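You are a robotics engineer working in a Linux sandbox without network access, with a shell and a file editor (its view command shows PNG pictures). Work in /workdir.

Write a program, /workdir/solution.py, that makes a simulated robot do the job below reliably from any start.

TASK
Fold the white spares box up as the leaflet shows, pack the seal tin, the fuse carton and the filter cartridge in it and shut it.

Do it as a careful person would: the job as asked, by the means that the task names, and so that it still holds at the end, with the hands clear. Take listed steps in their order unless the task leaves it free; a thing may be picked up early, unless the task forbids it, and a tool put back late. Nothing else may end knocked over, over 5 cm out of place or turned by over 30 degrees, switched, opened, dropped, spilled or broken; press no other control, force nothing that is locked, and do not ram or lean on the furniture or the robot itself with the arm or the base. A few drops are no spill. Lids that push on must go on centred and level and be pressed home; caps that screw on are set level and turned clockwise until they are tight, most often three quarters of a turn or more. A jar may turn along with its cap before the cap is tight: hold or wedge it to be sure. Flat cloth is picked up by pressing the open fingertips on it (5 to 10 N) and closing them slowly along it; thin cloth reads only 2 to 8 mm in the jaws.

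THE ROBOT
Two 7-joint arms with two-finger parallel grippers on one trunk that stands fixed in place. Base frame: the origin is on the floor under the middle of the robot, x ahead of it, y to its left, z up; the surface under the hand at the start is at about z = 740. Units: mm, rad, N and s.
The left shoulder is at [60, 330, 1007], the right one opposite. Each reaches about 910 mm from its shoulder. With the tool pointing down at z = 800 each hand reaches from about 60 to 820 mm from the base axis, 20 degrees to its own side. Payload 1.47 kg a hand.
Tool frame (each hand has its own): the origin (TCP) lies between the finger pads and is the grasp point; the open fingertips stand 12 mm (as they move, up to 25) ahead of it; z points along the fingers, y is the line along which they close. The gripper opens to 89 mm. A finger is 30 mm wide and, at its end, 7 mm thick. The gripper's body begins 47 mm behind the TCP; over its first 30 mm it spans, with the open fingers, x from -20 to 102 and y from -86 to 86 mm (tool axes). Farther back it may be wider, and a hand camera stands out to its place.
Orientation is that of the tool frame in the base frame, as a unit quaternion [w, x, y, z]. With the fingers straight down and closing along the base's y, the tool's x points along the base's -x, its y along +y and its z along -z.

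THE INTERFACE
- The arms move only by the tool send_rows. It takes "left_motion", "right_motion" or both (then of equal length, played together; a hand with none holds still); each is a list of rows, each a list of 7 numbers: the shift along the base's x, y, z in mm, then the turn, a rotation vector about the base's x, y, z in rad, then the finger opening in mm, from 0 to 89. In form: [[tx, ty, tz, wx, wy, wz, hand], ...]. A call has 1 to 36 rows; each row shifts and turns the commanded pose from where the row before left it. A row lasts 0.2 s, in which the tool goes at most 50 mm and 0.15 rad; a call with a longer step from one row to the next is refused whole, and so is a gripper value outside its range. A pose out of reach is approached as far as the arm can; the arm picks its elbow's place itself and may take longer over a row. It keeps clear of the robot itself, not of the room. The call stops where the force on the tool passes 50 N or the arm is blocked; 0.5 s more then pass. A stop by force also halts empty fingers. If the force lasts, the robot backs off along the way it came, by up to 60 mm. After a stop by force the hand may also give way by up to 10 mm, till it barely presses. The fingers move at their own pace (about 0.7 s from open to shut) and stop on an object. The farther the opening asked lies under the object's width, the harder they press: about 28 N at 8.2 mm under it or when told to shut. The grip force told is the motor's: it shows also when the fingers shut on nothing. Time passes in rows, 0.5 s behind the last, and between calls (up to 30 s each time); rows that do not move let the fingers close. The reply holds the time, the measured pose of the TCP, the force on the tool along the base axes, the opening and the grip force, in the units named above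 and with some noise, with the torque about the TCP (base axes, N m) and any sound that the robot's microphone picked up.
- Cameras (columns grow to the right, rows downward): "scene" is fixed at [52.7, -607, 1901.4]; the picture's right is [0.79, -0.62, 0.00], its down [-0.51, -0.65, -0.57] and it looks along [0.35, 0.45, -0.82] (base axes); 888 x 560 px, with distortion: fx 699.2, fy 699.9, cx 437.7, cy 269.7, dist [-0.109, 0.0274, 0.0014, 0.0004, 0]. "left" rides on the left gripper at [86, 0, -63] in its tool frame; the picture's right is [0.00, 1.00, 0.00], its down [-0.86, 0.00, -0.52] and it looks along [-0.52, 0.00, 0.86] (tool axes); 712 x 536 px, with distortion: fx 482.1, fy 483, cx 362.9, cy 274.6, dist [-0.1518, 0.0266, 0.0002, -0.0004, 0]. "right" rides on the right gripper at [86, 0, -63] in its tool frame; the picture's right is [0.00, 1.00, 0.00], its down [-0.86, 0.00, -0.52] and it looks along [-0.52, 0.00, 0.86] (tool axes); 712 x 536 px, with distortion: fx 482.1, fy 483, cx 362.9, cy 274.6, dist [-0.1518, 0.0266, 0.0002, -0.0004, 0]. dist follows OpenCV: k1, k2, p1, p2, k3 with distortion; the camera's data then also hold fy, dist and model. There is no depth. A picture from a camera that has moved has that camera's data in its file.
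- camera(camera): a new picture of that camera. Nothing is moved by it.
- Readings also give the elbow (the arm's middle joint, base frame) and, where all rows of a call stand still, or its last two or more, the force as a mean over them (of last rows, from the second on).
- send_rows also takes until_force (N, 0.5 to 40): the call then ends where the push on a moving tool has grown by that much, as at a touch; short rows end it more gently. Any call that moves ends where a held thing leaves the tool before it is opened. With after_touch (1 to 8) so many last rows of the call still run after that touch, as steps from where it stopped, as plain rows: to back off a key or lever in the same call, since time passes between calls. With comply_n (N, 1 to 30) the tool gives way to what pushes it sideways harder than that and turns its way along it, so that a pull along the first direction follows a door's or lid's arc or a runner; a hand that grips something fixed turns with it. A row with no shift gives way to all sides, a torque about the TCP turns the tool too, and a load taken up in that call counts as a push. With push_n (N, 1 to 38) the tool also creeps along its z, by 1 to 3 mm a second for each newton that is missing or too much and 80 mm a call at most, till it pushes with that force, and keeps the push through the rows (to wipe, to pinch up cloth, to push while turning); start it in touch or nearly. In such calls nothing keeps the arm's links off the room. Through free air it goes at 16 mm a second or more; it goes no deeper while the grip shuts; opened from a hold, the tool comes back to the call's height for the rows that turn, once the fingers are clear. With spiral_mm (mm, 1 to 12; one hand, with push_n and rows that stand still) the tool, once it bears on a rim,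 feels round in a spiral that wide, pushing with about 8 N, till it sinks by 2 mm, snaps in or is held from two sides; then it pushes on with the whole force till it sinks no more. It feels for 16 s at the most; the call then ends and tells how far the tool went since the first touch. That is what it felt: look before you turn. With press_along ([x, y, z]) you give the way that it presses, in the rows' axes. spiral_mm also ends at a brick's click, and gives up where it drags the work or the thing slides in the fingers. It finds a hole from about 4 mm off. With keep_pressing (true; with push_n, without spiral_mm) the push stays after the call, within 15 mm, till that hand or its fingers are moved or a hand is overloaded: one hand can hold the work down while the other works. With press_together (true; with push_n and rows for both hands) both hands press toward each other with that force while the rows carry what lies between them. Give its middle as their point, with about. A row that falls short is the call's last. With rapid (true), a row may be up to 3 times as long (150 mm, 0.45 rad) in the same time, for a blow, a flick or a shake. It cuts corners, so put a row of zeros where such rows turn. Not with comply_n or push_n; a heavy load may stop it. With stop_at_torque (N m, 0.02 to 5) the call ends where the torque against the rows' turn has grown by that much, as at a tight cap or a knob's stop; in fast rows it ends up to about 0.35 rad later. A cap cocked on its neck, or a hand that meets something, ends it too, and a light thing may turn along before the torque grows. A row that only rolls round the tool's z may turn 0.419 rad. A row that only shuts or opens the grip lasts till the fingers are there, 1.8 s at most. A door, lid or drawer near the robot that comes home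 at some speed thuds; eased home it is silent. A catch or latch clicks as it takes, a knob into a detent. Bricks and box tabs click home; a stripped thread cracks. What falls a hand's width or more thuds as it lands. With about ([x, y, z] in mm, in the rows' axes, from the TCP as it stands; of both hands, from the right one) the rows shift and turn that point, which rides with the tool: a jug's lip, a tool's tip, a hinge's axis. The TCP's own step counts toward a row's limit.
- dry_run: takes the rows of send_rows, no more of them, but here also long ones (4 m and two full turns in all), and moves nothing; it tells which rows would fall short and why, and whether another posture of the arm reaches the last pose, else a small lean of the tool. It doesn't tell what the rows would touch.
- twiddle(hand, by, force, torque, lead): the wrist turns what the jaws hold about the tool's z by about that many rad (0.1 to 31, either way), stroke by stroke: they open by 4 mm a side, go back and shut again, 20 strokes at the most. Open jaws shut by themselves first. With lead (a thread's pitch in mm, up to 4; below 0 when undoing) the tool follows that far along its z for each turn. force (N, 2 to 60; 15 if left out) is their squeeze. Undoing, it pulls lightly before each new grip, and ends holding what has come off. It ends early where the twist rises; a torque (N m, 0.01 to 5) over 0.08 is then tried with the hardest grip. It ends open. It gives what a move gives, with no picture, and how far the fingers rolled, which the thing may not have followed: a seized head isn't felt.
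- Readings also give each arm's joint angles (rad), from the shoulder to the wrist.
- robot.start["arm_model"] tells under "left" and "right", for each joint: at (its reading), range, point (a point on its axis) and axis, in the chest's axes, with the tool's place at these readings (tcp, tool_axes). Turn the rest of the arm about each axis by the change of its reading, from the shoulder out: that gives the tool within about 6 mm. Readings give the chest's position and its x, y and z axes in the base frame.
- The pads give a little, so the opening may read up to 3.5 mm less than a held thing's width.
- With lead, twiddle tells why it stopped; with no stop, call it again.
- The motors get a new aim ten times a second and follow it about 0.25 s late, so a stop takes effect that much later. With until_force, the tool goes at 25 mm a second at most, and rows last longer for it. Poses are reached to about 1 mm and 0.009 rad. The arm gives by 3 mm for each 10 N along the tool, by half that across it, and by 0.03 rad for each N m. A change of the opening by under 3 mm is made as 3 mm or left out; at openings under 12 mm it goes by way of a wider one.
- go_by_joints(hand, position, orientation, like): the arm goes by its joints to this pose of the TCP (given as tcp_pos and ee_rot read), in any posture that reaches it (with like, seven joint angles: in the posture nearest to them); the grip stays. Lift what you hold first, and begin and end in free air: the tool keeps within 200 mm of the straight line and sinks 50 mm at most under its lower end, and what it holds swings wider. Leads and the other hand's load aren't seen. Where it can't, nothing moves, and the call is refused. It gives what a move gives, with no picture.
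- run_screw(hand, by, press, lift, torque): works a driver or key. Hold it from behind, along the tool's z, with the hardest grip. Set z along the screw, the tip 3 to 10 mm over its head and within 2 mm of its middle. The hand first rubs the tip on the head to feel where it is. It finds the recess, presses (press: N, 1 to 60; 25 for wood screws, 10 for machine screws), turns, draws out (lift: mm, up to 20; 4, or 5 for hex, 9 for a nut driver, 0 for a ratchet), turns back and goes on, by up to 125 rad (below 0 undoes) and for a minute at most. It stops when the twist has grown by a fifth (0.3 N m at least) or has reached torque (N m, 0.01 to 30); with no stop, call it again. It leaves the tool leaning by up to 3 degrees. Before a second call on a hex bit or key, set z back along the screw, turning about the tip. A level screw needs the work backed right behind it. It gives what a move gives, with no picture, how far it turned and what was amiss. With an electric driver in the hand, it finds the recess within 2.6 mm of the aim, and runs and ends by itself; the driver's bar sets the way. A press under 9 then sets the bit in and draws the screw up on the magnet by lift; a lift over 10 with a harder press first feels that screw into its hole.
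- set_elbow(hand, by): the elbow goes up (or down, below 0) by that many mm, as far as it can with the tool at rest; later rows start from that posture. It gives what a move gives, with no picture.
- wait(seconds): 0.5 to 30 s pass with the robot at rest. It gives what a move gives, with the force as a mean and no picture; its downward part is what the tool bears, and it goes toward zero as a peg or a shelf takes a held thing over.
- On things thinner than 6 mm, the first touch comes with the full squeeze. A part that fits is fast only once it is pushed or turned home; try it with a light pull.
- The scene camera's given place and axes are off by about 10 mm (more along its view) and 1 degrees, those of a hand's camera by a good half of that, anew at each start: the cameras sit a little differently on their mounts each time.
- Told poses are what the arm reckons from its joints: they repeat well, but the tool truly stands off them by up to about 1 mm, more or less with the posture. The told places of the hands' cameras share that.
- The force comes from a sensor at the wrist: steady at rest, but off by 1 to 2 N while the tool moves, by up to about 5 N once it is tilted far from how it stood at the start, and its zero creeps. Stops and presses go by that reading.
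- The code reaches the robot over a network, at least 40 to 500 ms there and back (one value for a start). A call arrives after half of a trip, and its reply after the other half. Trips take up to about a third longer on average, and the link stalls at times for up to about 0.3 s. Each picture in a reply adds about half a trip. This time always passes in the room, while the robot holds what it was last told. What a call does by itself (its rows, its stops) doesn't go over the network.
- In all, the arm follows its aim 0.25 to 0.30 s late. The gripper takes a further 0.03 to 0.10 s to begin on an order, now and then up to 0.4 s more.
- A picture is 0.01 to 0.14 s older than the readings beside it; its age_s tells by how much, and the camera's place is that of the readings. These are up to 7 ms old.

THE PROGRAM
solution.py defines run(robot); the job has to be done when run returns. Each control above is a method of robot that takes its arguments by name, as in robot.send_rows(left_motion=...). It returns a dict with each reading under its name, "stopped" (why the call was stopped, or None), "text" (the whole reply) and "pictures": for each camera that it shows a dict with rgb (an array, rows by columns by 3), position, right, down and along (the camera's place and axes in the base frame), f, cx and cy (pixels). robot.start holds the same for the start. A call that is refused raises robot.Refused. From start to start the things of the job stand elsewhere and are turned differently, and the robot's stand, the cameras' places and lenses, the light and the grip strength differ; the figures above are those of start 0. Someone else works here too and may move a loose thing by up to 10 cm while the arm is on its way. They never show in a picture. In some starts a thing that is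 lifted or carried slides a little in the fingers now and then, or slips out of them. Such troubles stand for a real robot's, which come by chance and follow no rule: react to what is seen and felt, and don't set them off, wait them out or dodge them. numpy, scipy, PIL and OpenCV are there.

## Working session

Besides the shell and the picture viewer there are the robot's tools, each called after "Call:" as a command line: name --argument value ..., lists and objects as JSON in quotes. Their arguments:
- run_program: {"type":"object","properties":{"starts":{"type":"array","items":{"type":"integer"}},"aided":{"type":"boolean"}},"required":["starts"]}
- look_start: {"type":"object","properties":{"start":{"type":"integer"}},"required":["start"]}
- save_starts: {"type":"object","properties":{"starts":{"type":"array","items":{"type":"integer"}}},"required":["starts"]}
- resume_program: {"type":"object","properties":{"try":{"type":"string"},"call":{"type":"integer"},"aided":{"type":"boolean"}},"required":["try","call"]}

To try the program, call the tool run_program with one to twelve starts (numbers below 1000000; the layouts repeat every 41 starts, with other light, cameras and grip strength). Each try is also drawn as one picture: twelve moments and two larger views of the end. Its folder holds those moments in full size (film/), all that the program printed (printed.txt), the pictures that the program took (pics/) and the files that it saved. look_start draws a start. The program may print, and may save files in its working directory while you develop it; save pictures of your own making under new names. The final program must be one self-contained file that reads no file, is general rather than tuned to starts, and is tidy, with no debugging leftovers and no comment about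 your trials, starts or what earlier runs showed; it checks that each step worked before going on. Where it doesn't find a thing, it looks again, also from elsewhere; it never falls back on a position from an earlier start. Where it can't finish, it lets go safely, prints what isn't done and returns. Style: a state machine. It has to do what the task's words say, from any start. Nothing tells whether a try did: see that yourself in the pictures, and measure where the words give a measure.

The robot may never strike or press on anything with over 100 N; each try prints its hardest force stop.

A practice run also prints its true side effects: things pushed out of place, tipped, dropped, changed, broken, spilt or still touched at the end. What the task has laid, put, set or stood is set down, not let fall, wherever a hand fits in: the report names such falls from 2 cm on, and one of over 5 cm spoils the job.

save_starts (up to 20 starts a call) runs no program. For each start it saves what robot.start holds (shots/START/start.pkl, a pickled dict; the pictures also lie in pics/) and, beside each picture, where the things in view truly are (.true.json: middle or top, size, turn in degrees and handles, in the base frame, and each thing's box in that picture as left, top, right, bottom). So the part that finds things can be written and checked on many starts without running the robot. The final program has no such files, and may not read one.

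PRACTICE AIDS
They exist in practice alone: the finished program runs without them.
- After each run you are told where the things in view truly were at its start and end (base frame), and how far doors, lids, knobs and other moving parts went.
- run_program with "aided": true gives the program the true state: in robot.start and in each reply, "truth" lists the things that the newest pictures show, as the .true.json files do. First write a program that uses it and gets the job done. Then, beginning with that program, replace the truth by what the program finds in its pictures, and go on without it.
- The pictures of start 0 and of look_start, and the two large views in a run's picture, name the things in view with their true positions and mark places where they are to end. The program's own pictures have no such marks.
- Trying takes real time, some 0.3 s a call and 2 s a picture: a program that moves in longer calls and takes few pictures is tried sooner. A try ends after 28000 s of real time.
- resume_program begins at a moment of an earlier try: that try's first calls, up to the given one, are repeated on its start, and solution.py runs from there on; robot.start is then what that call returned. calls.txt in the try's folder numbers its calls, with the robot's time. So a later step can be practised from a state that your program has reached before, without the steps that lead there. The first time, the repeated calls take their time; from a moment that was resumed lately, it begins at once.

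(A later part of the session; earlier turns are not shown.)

```bash
cd /workdir && cat dev/e7.py
```

```text
def sides(robot,arms):
    for side in (-1,1):
        box=true_place()
        hand=hand_on(box,side); other=hand_on(box,-side); out=box.L*side
        flap=Flap(box.at(0,side*81.5),out,49.5)
        above=over_hold(box.at(0,-side*12,0),-out,25,-out,50)
        if side==-1: arms.travel({hand:tip_at(box.at(0,side*160,200),axes(-Z,far(box)),45),other:tip_at(box.at(0,-side*100,200),axes(-Z,-out),50)})
        arms.travel({hand:over_edge(flap,far(box)),other:above})
        hold(arms,other,above)
        lift_flap(arms,hand,flap,far(box),10)
        fold_over(arms,hand,flap,far(box),156); let_go(arms,hand,flap,far(box))
        robot.camera(camera=hand)
def ears(robot,arms):
    for side in (1,-1):
        box=true_place()
        hand=hand_on(box,side); other=hand_on(box,-side); out=box.L*side
        if side==-1:
            above=over_hold(box.at(0,-side*12,0),-out,25,-out,50)
            arms.travel({hand:over_ear(box,side,-1),other:above}); hold(arms,other,above)
        for end in (-1,1):
            box=true_place()
            arms.travel({hand:over_ear(box,side,end)},over=75)
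            fold_ear(arms,hand,box,side,end)
        straighten(arms,hand,box,side)
        robot.camera(camera=hand)
def front(robot,arms):
    box=true_place(); side=-1
    hand=hand_on(box,side); other=hand_on(box,-side); out=box.L*side
    flap=Flap(box.at(-118,0),-box.A,53.5)
    above=over_hold(box.at(32,0,0),box.A,30,-out,0)
    arms.travel({hand:tip_at(box.at(-150,side*130,130),axes(-Z,out),45)})
    arms.travel({hand:over_edge(flap,out),other:above}); hold(arms,other,above,28)
    robot.camera(camera=hand)
    raise_front(arms,hand,box,out)
    roll_front(arms,hand,box,out)
def wings(robot,arms,top=170):
    for side in (1,-1):
        box=true_place()
        hand=hand_on(box,side); other=hand_on(box,-side); out=box.L*side
        flap=Flap(box.at(188,side*75),out,43.5)
        above=over_hold(box.at(152,-side*15,0),-out,25,-out,50)
        if side==1: arms.travel({hand:tip_at(box.at(100,side*160,150),axes(-Z,far(box)),45),other:tip_at(box.at(0,-side*100,150),axes(-Z,-out),50)})
        arms.travel({hand:over_edge(flap,far(box)),other:above})
        hold(arms,other,above)
        lift_flap(arms,hand,flap,far(box),10)
        fold_over(arms,hand,flap,far(box),top); let_go(arms,hand,flap,far(box))
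        robot.camera(camera=hand)
    box=true_place()
    flap=Flap(box.at(237,side*20),box.A,42)
    arms.travel({hand:over_edge(flap,out)})
    robot.camera(camera=hand)
    lift_flap(arms,hand,flap,out,10)
    fold_over(arms,hand,flap,out,180); let_go(arms,hand,flap,out)
    robot.camera(camera=hand)
SPOTS={'seal tin':(-14,33,50),'fuse carton':(34,0,56),'filter cartridge':(-14,-36,44)}
def pack(robot,arms):
    hand='right'; box=true_place()
    arms.travel({'left':tip_at(vec(400,330,950),axes(-Z,X),60),'right':tip_at(vec(430,-150,950),axes(-Z,X),60)})
    robot.camera(camera=hand); T=truth()
    for name,(a,l,w) in SPOTS.items():
        t=T[name]; p=vec(*t['centre'][:2],TABLE)
        cam=X if name!='fuse carton' else turn(Z,t['yaw']+90)@X
        R=axes(-Z,cam*np.sign(cam[0]))
        arms.travel({hand:tip_at(p+Z*35,R,w+22)})
        arms.go(hand,tip_at(p+Z*7,R,w)._replace(g=w+22),step=12)
        arms.shift(hand,0*Z,w-9,rest=3)
        show(arms,'grip '+name,hand)
        R=axes(-Z,far(box))
        arms.travel({hand:tip_at(box.at(a,l,70),R,w)._replace(g=w-9)})
        arms.go(hand,tip_at(box.at(a,l,14),R,w)._replace(g=w-9),step=12)
        arms.touch(hand,-Z,7)
        show(arms,'down z%.1f'%box.local(tip_of(arms.pose(hand)))[2],hand)
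        arms.shift(hand,0*Z,w+6,rest=1)
        arms.shift(hand,Z*70,step=20)
    robot.camera(camera=hand); T=truth()
    for n in SPOTS: print(n,true_place().local(vec(*T[n]['centre'])).round(1))
def turn_box(robot,arms,goal):
    box=true_place(); hand='right'
    arms.travel({hand:on_front_wall(box,70,32)}); pinch_front(arms,hand,box)
    path=[]
    for t in np.linspace(0,1,10)[1:]:
        o=box.o+(goal.o-box.o)*t
        path.append(on_front_wall(Place(o[0],o[1],box.deg+wrap(goal.deg-box.deg)*t),31,0))
    arms.go(hand,*path,step=12,swing=0.07)
    show(arms,'turned',hand)
    unpinch(arms,hand); robot.camera(camera=hand)
def creases(robot,arms):
    box=true_place()
    above=over_hold(box.at(135,0,0),-box.A,30,-box.A,56)
    for k,(flap,cam,top) in enumerate([(Flap(box.at(191,75),box.L,43.5),box.A,172),(Flap(box.at(191,-75),-box.L,43.5),box.A,172),(Flap(box.at(237,0),box.A,42),far_side(box),182)]):
        if k==0:
            arms.travel({'left':over_edge(flap,cam),'right':above}); hold(arms,'right',above)
        else: arms.travel({'left':over_edge(flap,cam)})
        lift_flap(arms,'left',flap,cam,10)
        fold_over(arms,'left',flap,cam,top); let_go(arms,'left',flap,cam)
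        robot.camera(camera='left')
def lid_up(robot,arms):
    box=true_place(); cam=far_side(box)
    lid=Flap(box.at(66.5,0),box.A,172)
    arms.travel({'right':on_front_wall(box,70,32),'left':pad_pose(lid,cam,177,55,5,45)}); pinch_front(arms,'right',box)
    floor,free=lift_flap(arms,'left',lid,cam,5)
    arms.go('left',pad_pose(lid,cam,172*cos(50)+15,172*sin(50)+10,15,70),pad_pose(lid,cam,165,135,15,70),step=15)
    show(arms,'sunk','left',box)
    arms.travel({'left':stick(box,262,60,45)},over=130)
    arms.go('left',stick(box,250,14,45),behind_lid(box,10,100),step=15)
    show(arms,'under','left',box)
    for w in ([20,30,40],[50,60,70],[80,90,100]):
        arms.go('left',*(behind_lid(box,t,100) for t in w),step=14)
        show(arms,'lid%d'%w[-1],HANDS,box)
    arms.shift('right',0*Z,32,rest=1)
    arms.go('right',on_front_wall(box,65,32),tip_at(box.at(-150,0,80),axes(leaning(-box.A,30),-box.L),0),step=20)
    robot.camera(camera='right'); print('MARK',_calls[0])
def lid_down(robot,arms):
    box=true_place()
    for w in ([110,120,130],[140,150],[155],[160],[165],[170],[175],[180],[183]):
        arms.go('left',*(behind_lid(box,t,np.interp(t,[100,150],[100,106])) for t in w),step=6)
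        show(arms,'lid%d'%w[-1],'left',box)
        if w[-1] in (150,160,183): robot.camera(camera='right')
    arms.shift('left',Z*40,step=6)
    show(arms,'off','left',box)
    arms.wait(3); robot.camera(camera='right')
    show(arms,'off','left',box)
def lid_up(robot,arms):
    box=true_place()
    above=on_wing(box,1,0,30,55)
    arms.travel({'right':moved(on_front_wall(box,70,32),-box.L*55),'left':above})
    arms.go('right', moved(on_front_wall(box, 31, 32),-box.L*55), step=12)
    arms.go('left',on_wing(box,1,0,30),step=12)
    arms.follow({'left':[on_wing(box,1,0,0)],'right':[moved(on_front_wall(box, 31, 0),-box.L*55)]},rest=4)
    robot.camera(camera='left');robot.camera(camera='scene')
    show(arms,'pinched',HANDS,box)
    for w in ([5],[10],[15,20],[25,30],[40,50],[60,70],[80,90],[95]):
        arms.go('left',*(on_wing(box,1,t,0) for t in w),step=10,swing=0.07)
        show(arms,'lid%d m=%s'%(w[-1],np.round(vec(*arms.read['left_moment'])@box.R,2)),HANDS,box)
    robot.camera(camera='scene')
    arms.go('left',*(on_wing(box,1,t,0) for t in (80,70,60,50)),step=12,swing=0.1)
    arms.go('left',on_wing(box,1,50,30),rest=2)
    arms.go('left',on_wing(box,1,50,30,60),step=15)
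    show(arms,'free',HANDS,box)
    robot.camera(camera='scene')
def lid_up2(robot,arms):
    box=Place(451,20,90)
    arms.go('left',*(on_wing(box,1,t,0) for t in (58,66)),step=12,swing=0.1)
    show(arms,'top',HANDS,box)
    arms.go('left',*(on_wing(box,1,t,0) for t in (55,45,35)),step=12,swing=0.1)
    arms.go('left',on_wing(box,1,35,30),rest=2)
    arms.go('left',on_wing(box,1,35,30,60),step=15)
    robot.camera(camera='scene');robot.camera(camera='left')
    show(arms,'free',HANDS,box)
    arms.travel({'left':stick(box,255,75,45)},over=170)
    robot.camera(camera='left')
    arms.go('left',stick(box,235,55,45),behind_lid(box,24,102),step=15)
    show(arms,'under','left',box)
    for w in ([30,40],[50,60],[70,80],[90],[100]):
        arms.go('left',*(behind_lid(box,t,100) for t in w),step=14)
        show(arms,'lid%d'%w[-1],HANDS,box)
    robot.camera(camera='scene'); print('MARK',_calls[0])
def lid_down(robot,arms):
    box=Place(451,20,90)
    arms.go('left',*(behind_lid(box,t,100) for t in (90,75,60,45)),step=20)
    arms.shift('right',0*Z,32,rest=1); arms.shift('right',Z*40)
    above=over_hold(box.at(-58.5,0,57),-box.A,32,-box.L,0)
    arms.travel({'right':above}); hold(arms,'right',above,22)
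    robot.camera(camera='scene'); robot.camera(camera='right')
    R=lambda t:np.interp(t,[100,150],[98,105])
    for w in ([60,75,90],[100,110],[120,130],[140]):
        arms.go('left',*(behind_lid(box,t,R(t)) for t in w),step=14)
        show(arms,'lid%d'%w[-1],HANDS,box)
    arms.release('right'); arms.shift('right',-box.A*50+Z*10)
    show(arms,'off',HANDS,box); print('MARK',_calls[0])
    for w in ([150],[155],[160],[165],[170],[175],[180],[183]):
        arms.go('left',*(behind_lid(box,t,R(t)) for t in w),step=5)
        show(arms,'lid%d'%w[-1],'left',box)
        if w[-1] in (150,160,183): robot.camera(camera='right')
    arms.shift('left',Z*40,step=6)
    show(arms,'off','left',box)
    arms.wait(3); robot.camera(camera='scene')
    show(arms,'off','left',box)
def lid_down(robot,arms):
    box=Place(451,20,90)
    arms.go('left',*(behind_lid(box,t,100) for t in (90,75,60,45)),step=20)
    arms.shift('right',0*Z,32,rest=1); arms.shift('right',Z*40)
    above=shoehorn(box,57+22)
    arms.travel({'right':above}); hold(arms,'right',above,20)
    print(box.local(tip_of(arms.pose('right'))-arms.pose('right').R[:,0]*15))
    robot.camera(camera='scene'); robot.camera(camera='right')
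    R=lambda t:np.interp(t,[100,150],[98,105])
    for w in ([60,75,90],[100,110,120,130],[140,148]):
        arms.go('left',*(behind_lid(box,t,R(t)) for t in w),step=14)
        show(arms,'lid%d'%w[-1],HANDS,box)
    print('MARK',_calls[0])
    for w in ([153],[157],[161],[165],[169]):
        why,_=arms.send({'left':[behind_lid(box,t,R(t)) for t in w]},step=4,until_force=9)
        show(arms,'lid%d %s'%(w[-1],why),HANDS,box)
        if why: robot.camera(camera='right'); return
    robot.camera(camera='right')
    arms.release('right'); arms.shift('right',-box.A*50+Z*10)
    show(arms,'off',HANDS,box); print('MARK',_calls[0])
    for w in ([173],[177],[180],[183],[186]):
        why,_=arms.send({'left':[behind_lid(box,t,R(t)) for t in w]},step=4,until_force=9)
        show(arms,'lid%d %s'%(w[-1],why),'left',box)
        if why: break
    robot.camera(camera='right')
    arms.shift('left',Z*50,step=6)
    show(arms,'off','left',box)
    arms.wait(3); robot.camera(camera='scene')
    show(arms,'off','left',box)
def lid_down(robot,arms):
    box=Place(451,20,90)
    arms.go('left',*(behind_lid(box,t,100) for t in (90,75,60,45)),step=20)
    arms.shift('right',0*Z,32,rest=1); arms.shift('right',Z*40)
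    above=shoehorn(box,57+22)
    arms.travel({'right':above}); hold(arms,'right',above,20)
    print(box.local(tip_of(arms.pose('right'))-arms.pose('right').R[:,0]*15))
    R=lambda t:np.interp(t,[80,130],[98,78])
    for w in ([60,75,90],[100,110,120,130],[140,148]):
        arms.go('left',*(behind_lid(box,t,R(t)) for t in w),step=14)
        show(arms,'lid%d'%w[-1],HANDS,box)
    print('MARK',_calls[0])
    for w in ([153],[157],[161],[165],[169]):
        why,_=arms.send({'left':[behind_lid(box,t,R(t)) for t in w]},step=4,until_force=9)
        show(arms,'lid%d %s'%(w[-1],why),HANDS,box)
        if why: robot.camera(camera='right'); return
    robot.camera(camera='right')
    arms.release('right'); arms.shift('right',-box.A*50+Z*10)
    show(arms,'off',HANDS,box); print('MARK',_calls[0])
    for w in ([173],[177],[180],[183],[186],[189]):
        why,_=arms.send({'left':[behind_lid(box,t,R(t)) for t in w]},step=4,until_force=9)
        show(arms,'lid%d %s'%(w[-1],why),'left',box)
        if why: break
    robot.camera(camera='right')
    arms.shift('left',Z*50,step=6)
    show(arms,'off','left',box)
    arms.wait(3); robot.camera(camera='scene')
    show(arms,'off','left',box)
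def lid_all(robot,arms):
    box=Place(451,19.5,90); cam=far_side(box); flap=Flap(box.at(237,0),box.A,42)
    fold_over(arms,'left',flap,cam,110)
    robot.camera(camera='left')
    arms.go('left',on_tuck(box,0,45,8),on_tuck(box,0,45),step=8)
    show(arms,'tuck round',HANDS,box); robot.camera(camera='left')
    arms.go('left',on_tuck(box,0,0),rest=2)
    show(arms,'tuck held',HANDS,box); robot.camera(camera='left')
    if arms.width('left')>8: return
    arms.travel({'right':on_front_wall(box,70,32)},over=75); pinch_front(arms,'right',box)
    for w in ([10,20,30],[40,50,60],[72],[60,45,35]):
        arms.go('left',*(on_tuck(box,t,0) for t in w),step=16)
        show(arms,'swing%d'%w[-1],HANDS,box)
    arms.go('left',on_tuck(box,30,50),rest=2)
    show(arms,'open',HANDS,box)
    arms.go('left',on_tuck(box,30,50,60),step=20)
    show(arms,'free',HANDS,box); robot.camera(camera='scene')
    if truth()['white spares box back wall']['now']<15: return
    unpinch(arms,'right')
    above=over_hold(box.at(-58.5,0,57),-box.A,35,-box.L,0)
    arms.travel({'right':above}); hold(arms,'right',above,22); print('MARK',_calls[0])
    arms.go('left',stick(box,275,150,30),stick(box,262,70,45),stick(box,235,55,45),behind_lid(box,24,102),step=20)
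    show(arms,'under',HANDS,box)
    arms.go('left',*(behind_lid(box,t,100) for t in (35,45,60,75,90)),step=16)
    show(arms,'lid90',HANDS,box)
    arms.go('left',behind_lid(box,95,90,25),behind_lid(box,100,80,50),*(astride_lid(box,t) for t in (110,120,130,140)),step=12)
    show(arms,'lid140',HANDS,box); robot.camera(camera='scene')
    arms.release('right'); arms.shift('right',-box.A*60+Z*10)
    arms.go('left',*(astride_lid(box,t) for t in (148,155)),step=8)
    show(arms,'lid155',HANDS,box); print('MARK',_calls[0])
    lid_tuck(robot,arms)
def lid_tuck(robot,arms):
    box=Place(451,19.5,90)
    arms.travel({'right':shoehorn(box,-125,70)},over=70)
    robot.camera(camera='right');robot.camera(camera='left')
    for w in ([(-90,70)],[(-82,70)],[(-77,66)],[(-73,62)],[(-66,57)],[(-60,57)],[(-52,57)]):
        arms.go('right',*(shoehorn(box,*p) for p in w),step=5 if w[0][0]>-90 else 15)
        show(arms,'push%s'%(w[-1],),HANDS,box)
    robot.camera(camera='right')
    for t in (160,165):
        why,_=arms.send({'left':[astride_lid(box,t)]},step=4,until_force=12)
        show(arms,'lid%d %s'%(t,why),HANDS,box)
    arms.shift('right',-box.A*40+Z*5,step=10)
    show(arms,'off',HANDS,box); print('MARK',_calls[0])
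    arms.shift('left',Z*30+box.A*10,step=10); arms.wait(1)
    show(arms,'left off',HANDS,box); robot.camera(camera='scene')
    arms.travel({'left':stick(box,-40,110,10),'right':shoehorn(box,-200,120)},over=110)
    arms.touch('left',-Z,62,force=16,step=4)
    show(arms,'pressed z%.1f'%box.local(tip_of(arms.pose('left')))[2],'left',box)
    arms.shift('left',Z*60,step=10)
    show(arms,'off','left',box)
    arms.wait(10); robot.camera(camera='scene'); robot.camera(camera='left')
    show(arms,'off','left',box)
def lid_all(robot,arms):
    box=Place(451,19.5,90); cam=far_side(box); flap=Flap(box.at(237,0),box.A,42)
    fold_over(arms,'left',flap,cam,100)
    arms.go('left',pad_pose(flap,cam,30,45,15,45),pad_pose(flap,cam,32,70,15,45),step=14)
    arms.travel({'right':moved(on_front_wall(box,70,32),-box.L*55),'left':on_wing(box,1,0,30,55)},over=75)
    arms.follow({'right':[moved(on_front_wall(box,31,32),-box.L*55)],'left':[on_wing(box,1,0,30)]},step=12)
    arms.follow({'left':[on_wing(box,1,0,0)],'right':[moved(on_front_wall(box,31,0),-box.L*55)]},rest=2)
    show(arms,'pinched',HANDS,box)
    arms.go('left',*(on_wing(box,1,t,0) for t in (10,20,30,40,50,58,64)),step=12,swing=0.1)
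    show(arms,'top',HANDS,box)
    arms.go('left',*(on_wing(box,1,t,0) for t in (55,45,35,27)),step=12,swing=0.1)
    arms.go('left',on_wing(box,1,27,30),rest=1)
    arms.go('left',on_wing(box,1,27,30,60),step=15)
    show(arms,'free',HANDS,box)
    unpinch(arms,'right')
    above=over_hold(box.at(-58.5,0,57),-box.A,35,-box.L,0)
    arms.travel({'right':above,'left':stick(box,268,70,45)},over=170); hold(arms,'right',above,22); print('MARK',_calls[0])
    robot.camera(camera='left')
    arms.go('left',stick(box,240,48,45),behind_lid(box,24,102),step=15)
    show(arms,'under',HANDS,box)
    arms.go('left',*(behind_lid(box,t,100) for t in (35,45,60,75,90)),step=16)
    show(arms,'lid90',HANDS,box)
    arms.go('left',behind_lid(box,95,90,25),behind_lid(box,100,80,50),*(astride_lid(box,t) for t in (110,120,130,140)),step=12)
    show(arms,'lid140',HANDS,box); robot.camera(camera='scene')
    arms.release('right'); arms.shift('right',-box.A*60+Z*10)
    arms.go('left',*(astride_lid(box,t) for t in (148,155)),step=8)
    show(arms,'lid155',HANDS,box); print('MARK',_calls[0])
    lid_tuck(robot,arms)
def lid_close(robot,arms):
    box=Place(451,20,90)
    arms.go('left',stick(box,240,48,45),behind_lid(box,24,102),step=15)
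    show(arms,'under',HANDS,box)
    arms.go('left',*(behind_lid(box,t,r) for t,r in ((35,100),(45,102),(60,106),(75,110),(90,112),(100,112))),step=16)
    show(arms,'lid90',HANDS,box)
    arms.go('left',behind_lid(box,102,90,25),behind_lid(box,104,70,50),behind_lid(box,106,65,70),step=12)
    show(arms,'lid106',HANDS,box)
    arms.go('left',*(astride_lid(box,t) for t in (120,132)),step=12)
    show(arms,'lid132',HANDS,box)
    arms.release('right'); arms.go('right',thumb(box,-110,85,30),thumb(box,-115,115,12),step=20)
    show(arms,'left',HANDS,box)
    arms.go('left',*(astride_lid(box,t) for t in (140,148,155)),step=8)
    show(arms,'lid155',HANDS,box); print('MARK',_calls[0])
    robot.camera(camera='right');robot.camera(camera='left')
    for w in ([(-76,115),(-66.5,95)],[(-62,88)],[(-55,83)],[(-47,80)],[(-40,79)]):
        arms.go('right',*(thumb(box,*p,12) for p in w),step=8)
        show(arms,'push%s'%(w[-1],),HANDS,box)
    robot.camera(camera='right')
    for t,p in ((159,(-41,71)),(163,(-42,63)),(167,(-43,55))):
        arms.follow({'left':[astride_lid(box,t)],'right':[thumb(box,*p,12)]},step=4)
        show(arms,'lid%d'%t,HANDS,box)
    arms.go('right',thumb(box,-62,59,12),thumb(box,-85,62,12),step=10)
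    show(arms,'off',HANDS,box); print('MARK',_calls[0]); robot.camera(camera='right')
    arms.shift('left',Z*45+box.A*15,step=10); arms.wait(1)
    show(arms,'left off',HANDS,box); robot.camera(camera='scene')
    arms.travel({'right':thumb(box,-25,100,0),'left':moved(arms.aim['left'],box.A*80+Z*30)},over=100)
    arms.touch('right',-Z,52,force=18,step=4)
    show(arms,'pressed z%.1f'%box.local(tip_of(arms.pose('right')))[2],'right',box)
    arms.shift('right',Z*60,step=10)
    show(arms,'off','right',box)
    arms.wait(10); robot.camera(camera='scene'); robot.camera(camera='right')
    show(arms,'off','right',box)
```

```bash
cd /workdir && cat dev/g2.py dev/data.py dev/logs.py dev/v3.py dev/v4.py dev/lg.py dev/clear.py dev/geo.py; ls runs; ls -la /workdir/.git 2>&1 | head -3
```

```text
def view_pose(x, y, height, heading, tilt):
    side = turn(Z, heading) @ X
    R = axes(leaning(-side, 31 - tilt), side)
    return Pose(vec(x, y, TABLE + height) - R @ vec(86, 0, -63), R, 89)
def run(robot):
    robot=spy(robot); arms=Arms(robot)
    arms.follow({h:[Pose(vec(400,260*OUTWARD[h],1130),arms.aim[h].R,89)] for h in HANDS})
    for h in HANDS:
        p=view_pose(540,250 if h=='left' else -170,500,0,0); x,y,z,w=Rotation.from_matrix(p.R).as_quat()
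        r=arms.note(robot.go_by_joints(hand=h,position=p.p.tolist(),orientation=[w,x,y,z],like=[0.2,-0.5,0,2.2,-0.1,0.9,0.3])); arms.sync(h)
        print(h,r['time_s'],r[h+'_joint angles'],r[h+'_elbow'],r['stopped'])
    robot.camera(camera='left'); robot.camera(camera='right')
    box=true_place(); hand='left'
    arms.travel({'right':view_pose(430,-420,460,0,10)},over=300)
    def on(b,z,a,g,cam): return tip_at(b.at(a,0,z),axes(-Z,b.A*cam),g)
    cam=np.sign(box.A[0])
    for a,g,f,sg in ((92,76,14,1),(0,76,14,-1)):
        box=true_place()
        arms.travel({hand:on(box,20,a,g,cam)},over=120)
        arms.go(hand,on(box,8,a,g,cam)); arms.touch(hand,-Z,8,force=3)
        for dx,dt in ((-20*sg,0),(0,-12*sg)):
            rows=[[dx/8,0,0,0,0,np.radians(dt)/8,g]]*8
            r=arms.note(robot.send_rows(left_motion=[[0,0,0,0,0,0,g]]*3+rows,push_n=f,press_along=[0,0,-1]))
            print('a',a,dx,dt,r['left_wrist_force'],r['left_moment'],r['left_width'],r['time_s'],np.round(box.local(tip_of(arms.pose(hand))),1))
            robot.camera(camera='left'); b=true_place(); print('   box moved',np.round(b.at(a,0)-box.at(a,0),1),b.deg-box.deg)
        arms.sync(hand); arms.shift(hand,Z*60)
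import sys,glob,json,numpy as np
sys.path.insert(0,'/workdir/dev')
from cam import load
from logs import logs
def pics(run,skip0=True):
    out=[]
    for f in sorted(glob.glob('/workdir/runs/%s/pics/*.png'%run)):
        n=f.split('/')[-1]
        if 'scene' in n or (skip0 and n.startswith('000')): continue
        out.append((n[4:-4],load(f),n))
    return out
def truths(s):
    T={}
    for f in glob.glob('/workdir/shots/%d/pics/*.true.json'%s):
        for t in json.load(open(f))['things']: T[t['name']]=t
    return T
def true_box(s):
    T=truths(s); b=T['white spares box']; y=np.radians(b['yaw']+90); c=np.array(b['centre'][:2])
    M={'front wall':(-92.2,0),'left side':(0,107),'right side':(0,-107),'back wall':(92,0),'wall top':(-121.3,0),'inner wall':(-149.6,0),'left front ear':(-92,107),'right front ear':(-92,-107),'left back ear':(92,107),'right back ear':(92,-107),'lid':(179.2,0),'right lid wing':(182,-96),'left lid wing':(182,96),'':(0,0)}
    A=[];B=[]
    for k,v in M.items():
        n=('white spares box '+k).strip()
        if n in T: A.append(v); B.append(T[n]['centre'][:2])
    A=np.array(A,float);B=np.array(B,float); a=A-A.mean(0); b=B-B.mean(0)
    th=np.arctan2((a[:,0]*b[:,1]-a[:,1]*b[:,0]).sum(),(a*b).sum()); R=np.array([[np.cos(th),-np.sin(th)],[np.sin(th),np.cos(th)]])
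    o=B.mean(0)-R@A.mean(0)
    return o[0],o[1],np.degrees(th)
import pickle,glob,numpy as np
from scipy.spatial.transform import Rotation
def logs(run):
    f=glob.glob('/workdir/runs/'+run+'/**/log.pkl',recursive=True)[0]; L=[]
    with open(f,'rb') as fh:
        while True:
            try: L.append(pickle.load(fh))
            except EOFError: break
    return L
def q2R(q): return Rotation.from_quat([*q[1:],q[0]]).as_matrix()
def head(R):
    u=Rotation.align_vectors([[0,0,-1]],[R[:,2]])[0].apply(R[:,0]); return np.degrees(np.arctan2(u[1],u[0]))
import sys,time; sys.path.insert(0,'/workdir/dev')
from data import *
exec(open('/workdir/src/a_base.py').read()+open('/workdir/src/b_see.py').read())
tiles=[]
for s in (0,3,4,5,6,9):
    L={h:Lens() for h in HANDS}
    V=[View(c,L[h]) for h,c,n in pics('045_start%d'%s)]
    b,n=fit_blank(V,FLAT,Place(*true_box(s)),14,list(L.values()))
    G=grid(vec(550,50,TABLE),650,2)[150:-130]
    C=np.array([v.colours(G) for v in V])
    w=warmth(C); t=tint(C)
    woody=(w>0.6)&(w<1.6)&(abs(t[...,0]-WOOD_TINT[0])<0.07)&(C[...,1]>70)
    any_=woody.any(0)
    seen=(C[...,1]>70)
    first=np.zeros(G.shape)
    for c in C[::-1]:
        m=np.nan_to_num(c[...,1])>60; first[m]=c[m]
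    im=np.hstack([first.clip(0,255)[::-1,::-1],np.repeat(any_[::-1,::-1,None],3,2)*255]).astype(np.uint8)
    tiles.append(im)
from PIL import Image
Image.fromarray(np.vstack([np.hstack(tiles[i:i+2]) for i in(0,2,4)])).resize((1950,835)).save('/workdir/tmp/a.png')
import sys,time; sys.path.insert(0,'/workdir/dev')
from data import *
exec(open('/workdir/src/a_base.py').read()+open('/workdir/src/b_see.py').read())
rows=[]
for s in range(11):
    L={h:Lens() for h in HANDS}; T=truths(s)
    V=[View(c,L[h]) for h,c,n in pics('045_start%d'%s)]
    b,n=fit_blank(V,FLAT,Place(*true_box(s)),14,list(L.values()))
    row=[]
    for name in ('seal tin','fuse carton','filter cartridge'):
        line=''
        for v in V:
            C=v.colours(grid(vec(*T[name]['centre'][:2],760),45,1))
            row.append(np.nan_to_num(C).clip(0,255))
            r=np.hypot(*np.mgrid[-45:46,-45:46]); c=C[(r>11)&(r<17)]
            if np.isfinite(c).all():
                t=np.median(tint(c),0); line+=' (%.2f %.2f %d)'%(t[0],t[2],np.median(c[:,1]))
        if s in(0,3,6,9): print(s,name[:4],line)
    rows.append(np.hstack(row))
from PIL import Image
Image.fromarray(np.vstack(rows).astype(np.uint8)).save('/workdir/tmp/a.png')
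import sys,pickle,glob,numpy as np
f=glob.glob(sys.argv[1]+'/**/log.pkl',recursive=True)[0]; L=[]
with open(f,'rb') as fh:
    while True:
        try: L.append(pickle.load(fh))
        except EOFError: break
if __name__=='__main__':
  a,b=int(sys.argv[2]),int(sys.argv[3]); hs=sys.argv[4:] or ['left','right']
  for n,name,kw,r in L:
    if a<=n<=b and 'left_tcp_pos' in r:
        print(n,name[:4],r['time_s'],[k for k in kw if 'motion' not in k],*[(h[0],len(kw.get(h+'_motion',[])),r[h+'_tcp_pos'],r[h+'_wrist_force'],r[h+'_width']) for h in hs])
# hand-hand clearance from a run's log.pkl
import sys,pickle,glob,numpy as np
exec(open('/workdir/dev/geo.py').read())
f=glob.glob(sys.argv[1]+'/**/log.pkl',recursive=True)[0]; L=[]
with open(f,'rb') as fh:
    while True:
        try: L.append(pickle.load(fh))
        except EOFError: break
last=None; lim=float(sys.argv[2]) if len(sys.argv)>2 else 15
for n,name,kw,r in L:
    if name=='send_rows' and last:
        P={h:[np.array(last[h+'_tcp_pos']),q2R(last[h+'_ee_rot']),last[h+'_width']] for h in('left','right')}
        N=max(len(kw.get(h+'_motion',[])) for h in P); best=(99,)
        for i in range(N):
            for h in P:
                if h+'_motion' in kw:
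                    w=kw[h+'_motion'][i]; P[h]=[P[h][0]+w[:3],Rot.from_rotvec(w[3:6]).as_matrix()@P[h][1],w[6]]
            c=clearance(hand_world(P['left']),hand_world(P['right']),lim)
            if c[0]<best[0]: best=(*c,i,N)
        if best[0]<lim: print(n,best)
    if 'left_tcp_pos' in r: last=r
# offline geometry: hand model, box model, clearance
import numpy as np, itertools
exec(open('/workdir/dev/lib.py').read())
def _box(x0,x1,y0,y1,z0,z1): return np.array(list(itertools.product((x0,x1),(y0,y1),(z0,z1))),float)
def hand_parts(g):
    t=tipz(g); h=g/2; P={}
    ky=np.interp(g,[0,45,89],[52,71,86]); kz=np.interp(g,[0,45,89],[-38,-50,-66])
    for s,n in ((1,'+'),(-1,'-')):
        M=np.array([1,s,1])
        P['finger'+n]=np.vstack([_box(-15,15,h,h+7,t-38,t),_box(-8,8,h,h+13,t-38,t-8)])*M
        P['link'+n]=np.array([[x,y,z] for x in(-14,14) for y,z in((h+2,t-38),(h+16,t-44),(ky,kz+3),(ky,kz-5),(45,-70),(12,-50))])*M
    P['body']=np.vstack([_box(-28,28,-53,53,-48,-60),_box(-37,37,-45,45,-150,-140)])
    P['bbox']=_box(-58,-30,-18,18,-118,-76)
    P['cam']=np.array([[x,y,z] for y in(-16,16) for x,z in((68,-72),(88,-59),(110,-85),(88,-100))],float)
    P['stalk']=np.array([[x,y,z] for y in(-8,8) for x,z in((78,-82),(85,-95),(33,-110),(33,-125))],float)
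    P['wrist']=np.array([[40*cd(a),40*sd(a),z] for a in range(0,360,45) for z in(-150,-290)])
    return P
def hand_world(pose):
    p,R,g=pose; return {k:v@R.T+p for k,v in hand_parts(g).items()}
def gjk(A,B):
    """distance between convex hulls (0 if they overlap)"""
    from scipy.optimize import nnls
    D=(A[:,None]-B[None]).reshape(-1,3)
    w,_=nnls(np.vstack([D.T,np.full(len(D),1e3)]),np.array([0,0,0,1e3]))
    return float(np.linalg.norm(D.T@w/w.sum()))
def clearance(PA,PB,far=60):
    best=(far,None,None)
    for a,A in PA.items():
        for b,B in PB.items():
            gap=np.maximum(A.min(0)-B.max(0),B.min(0)-A.max(0)).clip(0)
            if np.linalg.norm(gap)>=best[0]: continue
            d=gjk(A,B)
            if d<best[0]: best=(round(d,1),a,b)
    return best
003_start0
004_start0
005_start0
006_start0
007_start0
008_start0
009_start0
010_start0
011_start0
012_start0
012_start7
013_start0
014_start0
015_start0
016_start0
017_start0
018_start0
019_start0
020_start0
021_start0
022_start0
023_start0
024_start0
025_start0
026_start0
027_start0
028_start0
029_start0
030_start0
031_start0
032_start0
033_start0
034_start0
035_start0
036_start0
037_start0
038_start0
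039_start0
040_start0
041_start0
042_start0
043_start0
044_start0
045_start0
045_start1
045_start10
045_start11
045_start2
045_start3
045_start4
045_start5
045_start6
045_start7
045_start8
045_start9
046_start11
046_start22
ls: cannot access '/workdir/.git': No such file or directory
```

```bash
cd /workdir && for r in 040 041 042 043; do for d in runs/${r}_*; do echo == $d; cut -c1-230 $d/printed.txt | tail -32; done; done
```

```text
== runs/040_start0
tuck round #4 t406 |l e=0.4,0.8,-0.8 f=-0.9,-0.1,0.2 w=45.6 |r e=0.0,-0.1,0.0 f=-1.8,2.2,25.9 w=58.1 | LF=57
tuck held #6 t409 |l e=3.4,-0.3,-0.3 f=4.2,1.1,0.1 w=2.7 |r e=0.0,-0.2,0.0 f=-1.7,2.1,25.9 w=58.1 | LF=80
   STOP 8 stopped in row 2 (right hand): the held thing left the tool; the commanded pose is now the
hold #12 t417 |r e=0.0,0.0,0.0 f=0.4,0.3,2.4 w=66.7 | FW=90 LBE=71 RBE=67 WT=87 @450,16,90
swing30 #13 t419 |l e=1.2,-0.1,0.3 f=1.5,0.4,0.1 w=2.7 |r e=-1.3,0.4,-16.2 f=-2.1,-0.6,1.0 w=66.7 | BW=7 FW=89 LBE=63 LS=89 lid=21 LF=55 RBE=62 RS=89 @451,17,90 TILT5
swing60 #14 t421 |l e=0.2,0.0,-0.7 f=-0.1,0.5,-1.1 w=2.7 |r e=0.2,0.6,-14.9 f=-0.5,-0.4,2.5 w=66.7 | LBE=62 lid=56 LF=24 @451,19,90 TILT8
swing72 #15 t424 |l e=1.0,-0.5,-2.8 f=0.1,-1.0,-6.9 w=3.1 |r e=0.1,-0.1,-10.6 f=-2.6,1.9,10.4 w=64.7 | LBE=63 lid=70 LF=10 @451,21,90 TILT10
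swing35 #16 t426 |l e=0.1,0.0,-1.2 f=-1.6,0.2,-0.5 w=2.7 |r e=-0.2,0.5,-15.6 f=0.6,-0.3,0.9 w=65.5 | BW=3 LBE=62 lid=38 LF=44 RBE=64 @450,22,90 TILT3
open #17 t428 |l e=0.6,0.2,-0.1 f=-1.0,0.3,0.1 w=50.3 |r e=-0.5,0.5,-15.7 f=0.1,-0.2,1.2 w=65.5 | lid=31 @450,19,90
free #18 t429 |l e=0.9,0.1,0.3 f=-1.1,0.2,0.1 w=50.3 |r e=-0.4,0.5,-15.7 f=0.1,-0.1,1.5 w=65.5 | 
hold #24 t439 |r e=0.0,0.0,0.0 f=-0.9,0.4,19.4 w=0.0 | FW=90 lid=30 WT=88 @451,20,90
MARK 24
under #25 t442 |l e=6.9,-1.0,2.8 f=9.6,0.5,7.1 w=0.0 |r e=-0.3,-0.1,-0.3 f=-0.5,2.1,21.1 w=0.0 | lid=34 WT=89 @452,19,90
lid90 #26 t446 |l e=0.3,0.0,0.4 f=-0.3,-0.6,0.6 w=0.0 |r e=-0.4,-0.2,-0.4 f=-0.6,1.4,20.9 w=0.0 | BW=6 LBE=62 lid=91 LF=48
lid140 #27 t450 |l e=0.3,0.3,0.1 f=-1.0,-0.8,0.4 w=69.8 |r e=-0.3,-0.3,-0.4 f=-0.9,1.2,21.2 w=0.0 | lid=42 LF=64
lid155 #31 t454 |l e=0.4,0.0,-0.7 f=-0.7,-0.8,0.5 w=69.8 |r e=0.0,-0.4,0.6 f=0.5,-0.4,0.5 w=0.0 | @451,19,90
MARK 31
push(-90, 70) #35 t460 |l e=0.7,0.0,-0.5 f=-0.6,-0.9,0.5 w=69.8 |r e=0.2,0.3,0.2 f=0.2,-0.4,0.9 w=40.2 | FW=89 IW=90 LS=89 RFE=90 WT=89
push(-82, 70) #36 t462 |l e=0.6,0.0,-0.5 f=-0.8,-0.7,0.6 w=69.8 |r e=1.1,0.3,-0.1 f=0.4,-0.3,0.7 w=40.2 | 
push(-77, 66) #37 t463 |l e=0.6,0.0,-0.5 f=-0.8,-0.9,0.5 w=69.8 |r e=1.1,0.3,0.4 f=0.3,-0.4,1.0 w=40.2 | 
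push(-73, 62) #38 t464 |l e=0.6,0.0,-0.5 f=-0.8,-0.7,0.6 w=69.8 |r e=0.2,0.5,0.1 f=0.2,-0.5,0.6 w=40.2 | 
push(-66, 57) #39 t466 |l e=0.6,0.0,-0.5 f=-0.9,-0.7,0.5 w=69.8 |r e=0.6,-0.2,-0.1 f=0.3,-0.3,0.8 w=40.2 | 
push(-60, 57) #40 t467 |l e=0.6,0.0,-0.5 f=-0.8,-0.7,0.5 w=69.8 |r e=0.5,0.5,-0.2 f=0.1,-0.7,0.7 w=40.2 | 
push(-52, 57) #41 t468 |l e=0.6,0.0,-0.5 f=-0.8,-0.7,0.6 w=69.8 |r e=0.7,0.6,-0.1 f=0.4,-0.5,0.7 w=40.2 | 
lid160 None #43 t470 |l e=0.5,0.1,-0.5 f=-1.0,-0.8,0.8 w=69.8 |r e=0.4,0.5,-0.2 f=0.4,-0.4,0.6 w=40.2 | 
lid165 None #44 t471 |l e=0.7,0.2,-0.3 f=-0.8,-0.8,0.6 w=69.8 |r e=0.4,0.5,-0.2 f=0.4,-0.4,0.6 w=40.2 | 
off #45 t473 |l e=0.7,0.1,-0.1 f=-0.9,-0.8,0.6 w=69.8 |r e=0.1,0.0,-0.1 f=0.4,-0.5,0.7 w=40.2 | 
MARK 45
left off #47 t477 |l e=0.9,0.3,-0.8 f=-1.2,-0.6,0.4 w=69.8 |r e=0.5,0.0,-0.1 f=0.5,-0.5,0.6 w=40.2 | 
pressed z46.2 #50 t484 |l e=-0.3,0.1,0.1 f=-1.3,-0.0,0.4 w=0.0 | 
off #51 t487 |l e=-1.4,-0.4,0.2 f=-1.0,0.2,0.4 w=0.0 | RLW=91
off #54 t498 |l e=-1.3,-0.4,0.1 f=-1.0,0.2,0.3 w=0.0 | lid=42
== runs/041_start0
sunk #1 t401 |l e=0.1,-0.2,-0.1 f=0.1,-0.8,0.2 w=44.5 | LBE=79 LLW=91 LS=91 LF=19 RBE=82 RLW=91 RS=91 @451,19,90
over #2 t404 |l e=0.5,1.9,-0.2 f=0.2,2.9,0.1 w=29.6 | LF=111
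tuck round #4 t407 |l e=0.5,0.7,-1.0 f=-0.9,-0.3,0.2 w=44.9 |r e=0.0,-0.1,0.0 f=-2.0,2.5,26.1 w=58.1 | LF=57
tuck held #6 t409 |l e=0.9,-0.5,0.5 f=-0.1,0.2,4.3 w=2.7 |r e=0.1,-0.1,0.0 f=-1.6,2.1,26.2 w=58.1 | LF=80
   STOP 8 stopped in row 2 (right hand): the held thing left the tool; the commanded pose is now the
pinch #12 t420 |r e=-0.6,0.1,-0.5 f=-1.8,-0.4,0.8 w=9.8 | FW=90 WT=88 @451,20,90
swing30 #13 t422 |l e=0.7,0.1,0.1 f=0.6,0.1,-0.5 w=2.7 |r e=-0.1,0.2,-0.4 f=-1.4,-0.3,0.6 w=9.8 | BW=17 LBE=80 LS=89 lid=15 LF=54 RS=90 @451,21,90 TILT1
swing60 #14 t424 |l e=1.0,0.0,-0.2 f=-0.6,0.3,-3.7 w=2.7 |r e=0.5,-0.2,1.2 f=0.2,-0.2,3.1 w=10.5 | BW=24 LBE=81 lid=44 LF=24 RBE=83 @451,23,90 TILT4
swing72 #15 t426 |l e=1.1,0.1,0.3 f=-0.5,0.1,-2.6 w=2.7 |r e=-0.0,0.5,-0.2 f=-0.0,0.2,2.0 w=10.5 | BW=42 LBE=85 lid=37 LF=16 RBE=86 WT=86 @450,22,90 TILT3
swing35 #16 t428 |l e=0.2,0.2,0.8 f=-2.5,-0.2,-1.1 w=2.7 |r e=0.4,0.3,-0.2 f=1.7,-0.2,0.9 w=9.8 | BW=20 LBE=80 lid=20 LF=48 RBE=82 @451,22,90 TILT1
open #17 t430 |l e=1.1,-0.4,0.3 f=-1.0,0.2,0.2 w=49.9 |r e=-0.3,0.1,-0.5 f=-0.1,-0.6,0.7 w=9.8 | BW=14 lid=19 WT=85 @451,20,90
free #18 t431 |l e=1.0,0.1,1.2 f=-0.9,0.2,0.1 w=49.9 |r e=-0.2,0.2,-0.5 f=0.6,-0.5,0.8 w=9.8 | @451,21,90
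== runs/042_start0
sunk #1 t401 |l e=-0.4,0.0,-0.7 f=0.1,-0.8,0.1 w=44.9 | LBE=79 LLW=91 LS=91 LF=19 RBE=82 RLW=91 RS=91 @451,19,90
over #2 t404 |l e=0.4,2.8,-0.3 f=1.0,2.4,-0.1 w=37.8 | LF=99
   STOP 4 stopped in row 2 (right hand): the held thing left the tool; the commanded pose is now the
pinched #8 t416 |l e=-0.2,0.9,0.6 f=0.1,0.2,0.6 w=2.7 |r e=-0.5,-0.0,0.3 f=-1.0,-1.4,0.9 w=9.8 | FW=90 LLW=90 LF=50 WT=87 @451,20,90
top #9 t420 |l e=1.9,1.2,0.3 f=2.6,2.9,-0.5 w=2.7 |r e=-2.0,-0.8,0.5 f=-2.6,-1.9,2.0 w=9.8 | BW=56 LBE=87 LS=89 lid=8 LF=49 RBE=87 RS=89 WT=85 @451,19,90 TILT1
free #12 t426 |l e=-0.2,0.6,0.9 f=-0.8,-0.1,0.3 w=30.0 |r e=-0.6,-0.0,0.4 f=0.3,-0.5,1.0 w=9.8 | BW=21 LBE=80 lid=5 RBE=82 WT=84 @451,20,90
hold #19 t439 |r e=0.0,0.0,0.0 f=1.0,-0.1,20.7 w=0.0 | 
MARK 19
under #21 t441 |l e=0.7,0.3,0.4 f=1.1,-1.7,1.6 w=0.0 |r e=0.2,0.0,0.0 f=0.1,-1.1,20.4 w=0.0 | BW=20 IW=95 lid=9 LF=54 RFE=90
lid90 #22 t445 |l e=0.4,0.6,0.5 f=0.1,-1.4,0.2 w=0.0 |r e=-1.3,0.1,0.1 f=-0.3,-1.4,20.7 w=0.0 | BW=60 IW=94 LBE=87 lid=41 LF=49 WT=85 TILT2
lid140 #23 t448 |l e=0.9,0.3,1.3 f=1.8,0.6,4.5 w=70.6 |r e=-0.7,0.1,0.1 f=-0.7,-0.5,22.4 w=0.0 | BW=90 LBE=90 lid=47 LF=23 RBE=90
lid155 #27 t453 |l e=0.7,0.3,-0.1 f=-0.4,-0.5,2.2 w=69.8 |r e=0.4,-0.4,0.7 f=0.4,-0.2,0.5 w=0.0 | FW=89 lid=64 LF=34 RS=89 WT=86 @452,17,90
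MARK 27
push(-90, 70) #31 t460 |l e=0.9,0.3,0.3 f=-0.8,-0.8,1.8 w=69.8 |r e=0.2,0.7,-0.1 f=0.8,-0.7,0.8 w=40.6 | LS=89 lid=63
push(-82, 70) #32 t461 |l e=1.4,0.0,1.6 f=1.4,0.1,4.8 w=71.0 |r e=-1.9,0.8,-1.2 f=-2.5,0.2,0.3 w=40.6 | BW=87 LBE=89 lid=65 LF=41 RBE=89 RLW=90
push(-77, 66) #33 t462 |l e=1.2,-0.1,2.0 f=1.6,0.3,6.0 w=71.4 |r e=-3.0,0.5,-0.8 f=-3.9,-1.0,-0.1 w=40.6 | BW=84 lid=68 LF=47
push(-73, 62) #34 t464 |l e=1.5,0.0,2.8 f=2.1,0.7,6.6 w=71.8 |r e=-3.2,0.8,-1.6 f=-4.2,-1.3,-0.4 w=40.6 | lid=67 LF=56
push(-66, 57) #35 t465 |l e=1.7,-0.3,3.9 f=2.9,1.6,8.6 w=72.5 |r e=-3.4,0.9,-1.6 f=-4.9,-1.5,-1.7 w=40.6 | lid=66 LF=71 @453,18,90
push(-60, 57) #36 t466 |l e=2.2,-0.5,4.7 f=3.8,2.0,10.2 w=73.3 |r e=-4.0,0.8,-2.4 f=-5.3,-1.3,-1.9 w=40.6 | BW=83 FW=90 lid=65 LF=78
push(-52, 57) #37 t468 |l e=3.1,-1.1,5.3 f=4.4,1.8,10.9 w=72.5 |r e=-3.0,1.3,-2.1 f=-3.9,-1.4,-2.0 w=40.6 | lid=64 LF=93
lid160 None #39 t470 |l e=2.0,-1.4,5.1 f=3.2,0.6,10.4 w=72.2 |r e=-1.9,1.8,-1.8 f=-2.7,-0.5,-1.4 w=40.6 | BW=85 LLW=90 lid=67 LF=100
lid165 None #40 t471 |l e=1.5,-2.2,5.5 f=2.3,-0.2,10.6 w=72.2 |r e=-1.5,1.7,-1.6 f=-2.2,-0.6,-1.5 w=40.6 | lid=71 LF=102
   STOP 41 stopped in row 5 (left hand): the held thing left the tool; the commanded pose is now the 
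off #42 t474 |l e=0.6,0.2,0.6 f=-0.3,-0.4,1.7 w=69.0 |r e=-0.1,-0.4,0.4 f=0.5,-0.4,0.5 w=40.6 | BW=90 FW=89 LBE=90 LS=89 lid=74 LF=55 RBE=90 @452,12,90
MARK 42
left off #44 t477 |l e=-0.1,0.1,0.3 f=-1.1,-0.7,0.4 w=69.0 |r e=0.1,-0.3,0.4 f=0.4,-0.6,1.0 w=40.6 | lid=73 LF=56 @452,13,90
pressed z57.1 #47 t484 |l e=-1.5,-0.3,0.0 f=-1.7,1.2,3.6 w=0.0 | BW=87 FW=90 LBE=89 lid=91 LF=7 RS=89 @452,3,90
off #48 t486 |l e=0.4,-0.2,-0.7 f=-0.9,0.2,0.4 w=0.0 | BW=83 lid=63 LF=15
off #51 t497 |l e=0.3,-0.2,-0.9 f=-0.9,0.1,0.6 w=0.0 | FW=89
== runs/043_start0
hold #5 t437 |r e=0.0,0.0,0.0 f=-1.2,0.1,14.4 w=41.0 | FW=90 LLW=90 LS=89 lid=5 LF=49 RBE=82 RLW=91 RS=89 WT=84 @454,21,90
MARK 5
under #6 t439 |l e=0.2,0.3,0.8 f=1.1,-1.3,1.5 w=0.0 |r e=0.1,-0.1,-0.2 f=-0.1,2.7,19.1 w=41.3 | BW=20 lid=10 LF=54
lid90 #7 t442 |l e=-1.3,0.2,0.9 f=-0.1,-1.2,1.1 w=0.0 |r e=0.1,-0.3,-0.2 f=0.2,2.4,18.9 w=41.3 | BW=46 LBE=86 lid=69 LF=50 RBE=86
lid132 #8 t446 |l e=2.8,-2.2,3.5 f=5.6,0.2,8.1 w=73.3 |r e=-0.1,-0.3,-0.2 f=-0.2,2.0,18.8 w=41.3 | BW=57 LBE=95 lid=64 RBE=95 RLW=90 WT=85 @454,20,90
   STOP 9 stopped in row 2 (right hand): the held thing left the tool; the commanded pose is now the
left #11 t450 |l e=-0.8,-0.3,0.0 f=-0.6,-1.0,0.4 w=69.0 |r e=-0.4,-0.1,0.5 f=0.2,-0.3,0.4 w=39.8 | BW=37 FW=89 LBE=85 lid=43 LF=49 RBE=85 @452,-85,90
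lid155 #12 t452 |l e=-0.8,0.1,-0.3 f=-0.6,-0.8,0.5 w=69.0 |r e=-0.1,0.4,-0.0 f=0.2,-0.5,0.5 w=39.8 | BW=34 LBE=84 RBE=84 @452,-103,89
MARK 12
push(-66.5, 95) #15 t456 |l e=-0.5,-0.0,0.0 f=-0.5,-0.8,0.6 w=69.0 |r e=-0.4,0.5,0.3 f=0.3,-0.5,0.8 w=39.8 | IW=94 lid=42
push(-62, 88) #16 t457 |l e=-0.5,-0.0,0.0 f=-0.5,-0.8,0.5 w=69.0 |r e=-0.1,-0.0,0.4 f=0.3,-0.7,0.9 w=39.8 | 
push(-55, 83) #17 t458 |l e=-0.5,-0.0,0.0 f=-0.5,-0.8,0.5 w=69.0 |r e=-0.3,0.2,0.2 f=0.3,-0.6,0.7 w=39.8 | 
push(-47, 80) #18 t460 |l e=-0.4,-0.0,0.0 f=-0.5,-0.8,0.6 w=69.0 |r e=-0.3,0.2,0.2 f=0.2,-0.3,0.8 w=39.8 | 
push(-40, 79) #19 t461 |l e=-0.5,-0.0,0.0 f=-0.6,-0.8,0.6 w=69.0 |r e=-0.5,0.5,-0.1 f=0.4,-0.4,0.6 w=39.8 | 
lid159 #21 t463 |l e=-0.1,-0.2,-0.1 f=-0.6,-0.9,0.8 w=69.0 |r e=0.2,0.1,0.4 f=0.2,-0.6,0.7 w=39.8 | BW=33 lid=43
lid163 #22 t464 |l e=0.1,-0.1,0.3 f=-0.9,-0.8,0.6 w=69.0 |r e=0.1,0.4,0.3 f=0.2,-0.3,0.7 w=39.8 | 
lid167 #23 t466 |l e=-0.3,0.2,0.3 f=-0.2,-1.3,1.6 w=69.0 |r e=0.1,-0.4,0.2 f=0.2,-0.5,0.5 w=39.8 | BW=30 LBE=83 lid=46 RBE=83 @452,-106,89
off #24 t468 |l e=-0.2,0.1,0.5 f=-0.5,-0.9,1.0 w=69.0 |r e=0.0,0.4,-0.1 f=0.4,-0.2,0.5 w=39.8 | 
MARK 24
left off #27 t472 |l e=-0.2,0.6,-0.0 f=-0.8,-0.7,0.5 w=69.0 |r e=0.1,0.3,-0.1 f=0.4,-0.4,0.7 w=39.8 | BW=31 lid=40
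pressed z48.0 #30 t478 |r e=0.0,-0.4,-0.1 f=0.4,-0.5,0.7 w=39.8 | BW=25 LBE=82 lid=32 LF=49 RBE=82
off #31 t480 |r e=-0.9,0.2,0.0 f=0.4,-0.5,0.6 w=39.8 | 
off #34 t491 |r e=-0.9,0.2,-0.3 f=0.3,-0.6,0.7 w=39.8 | FW=89
```

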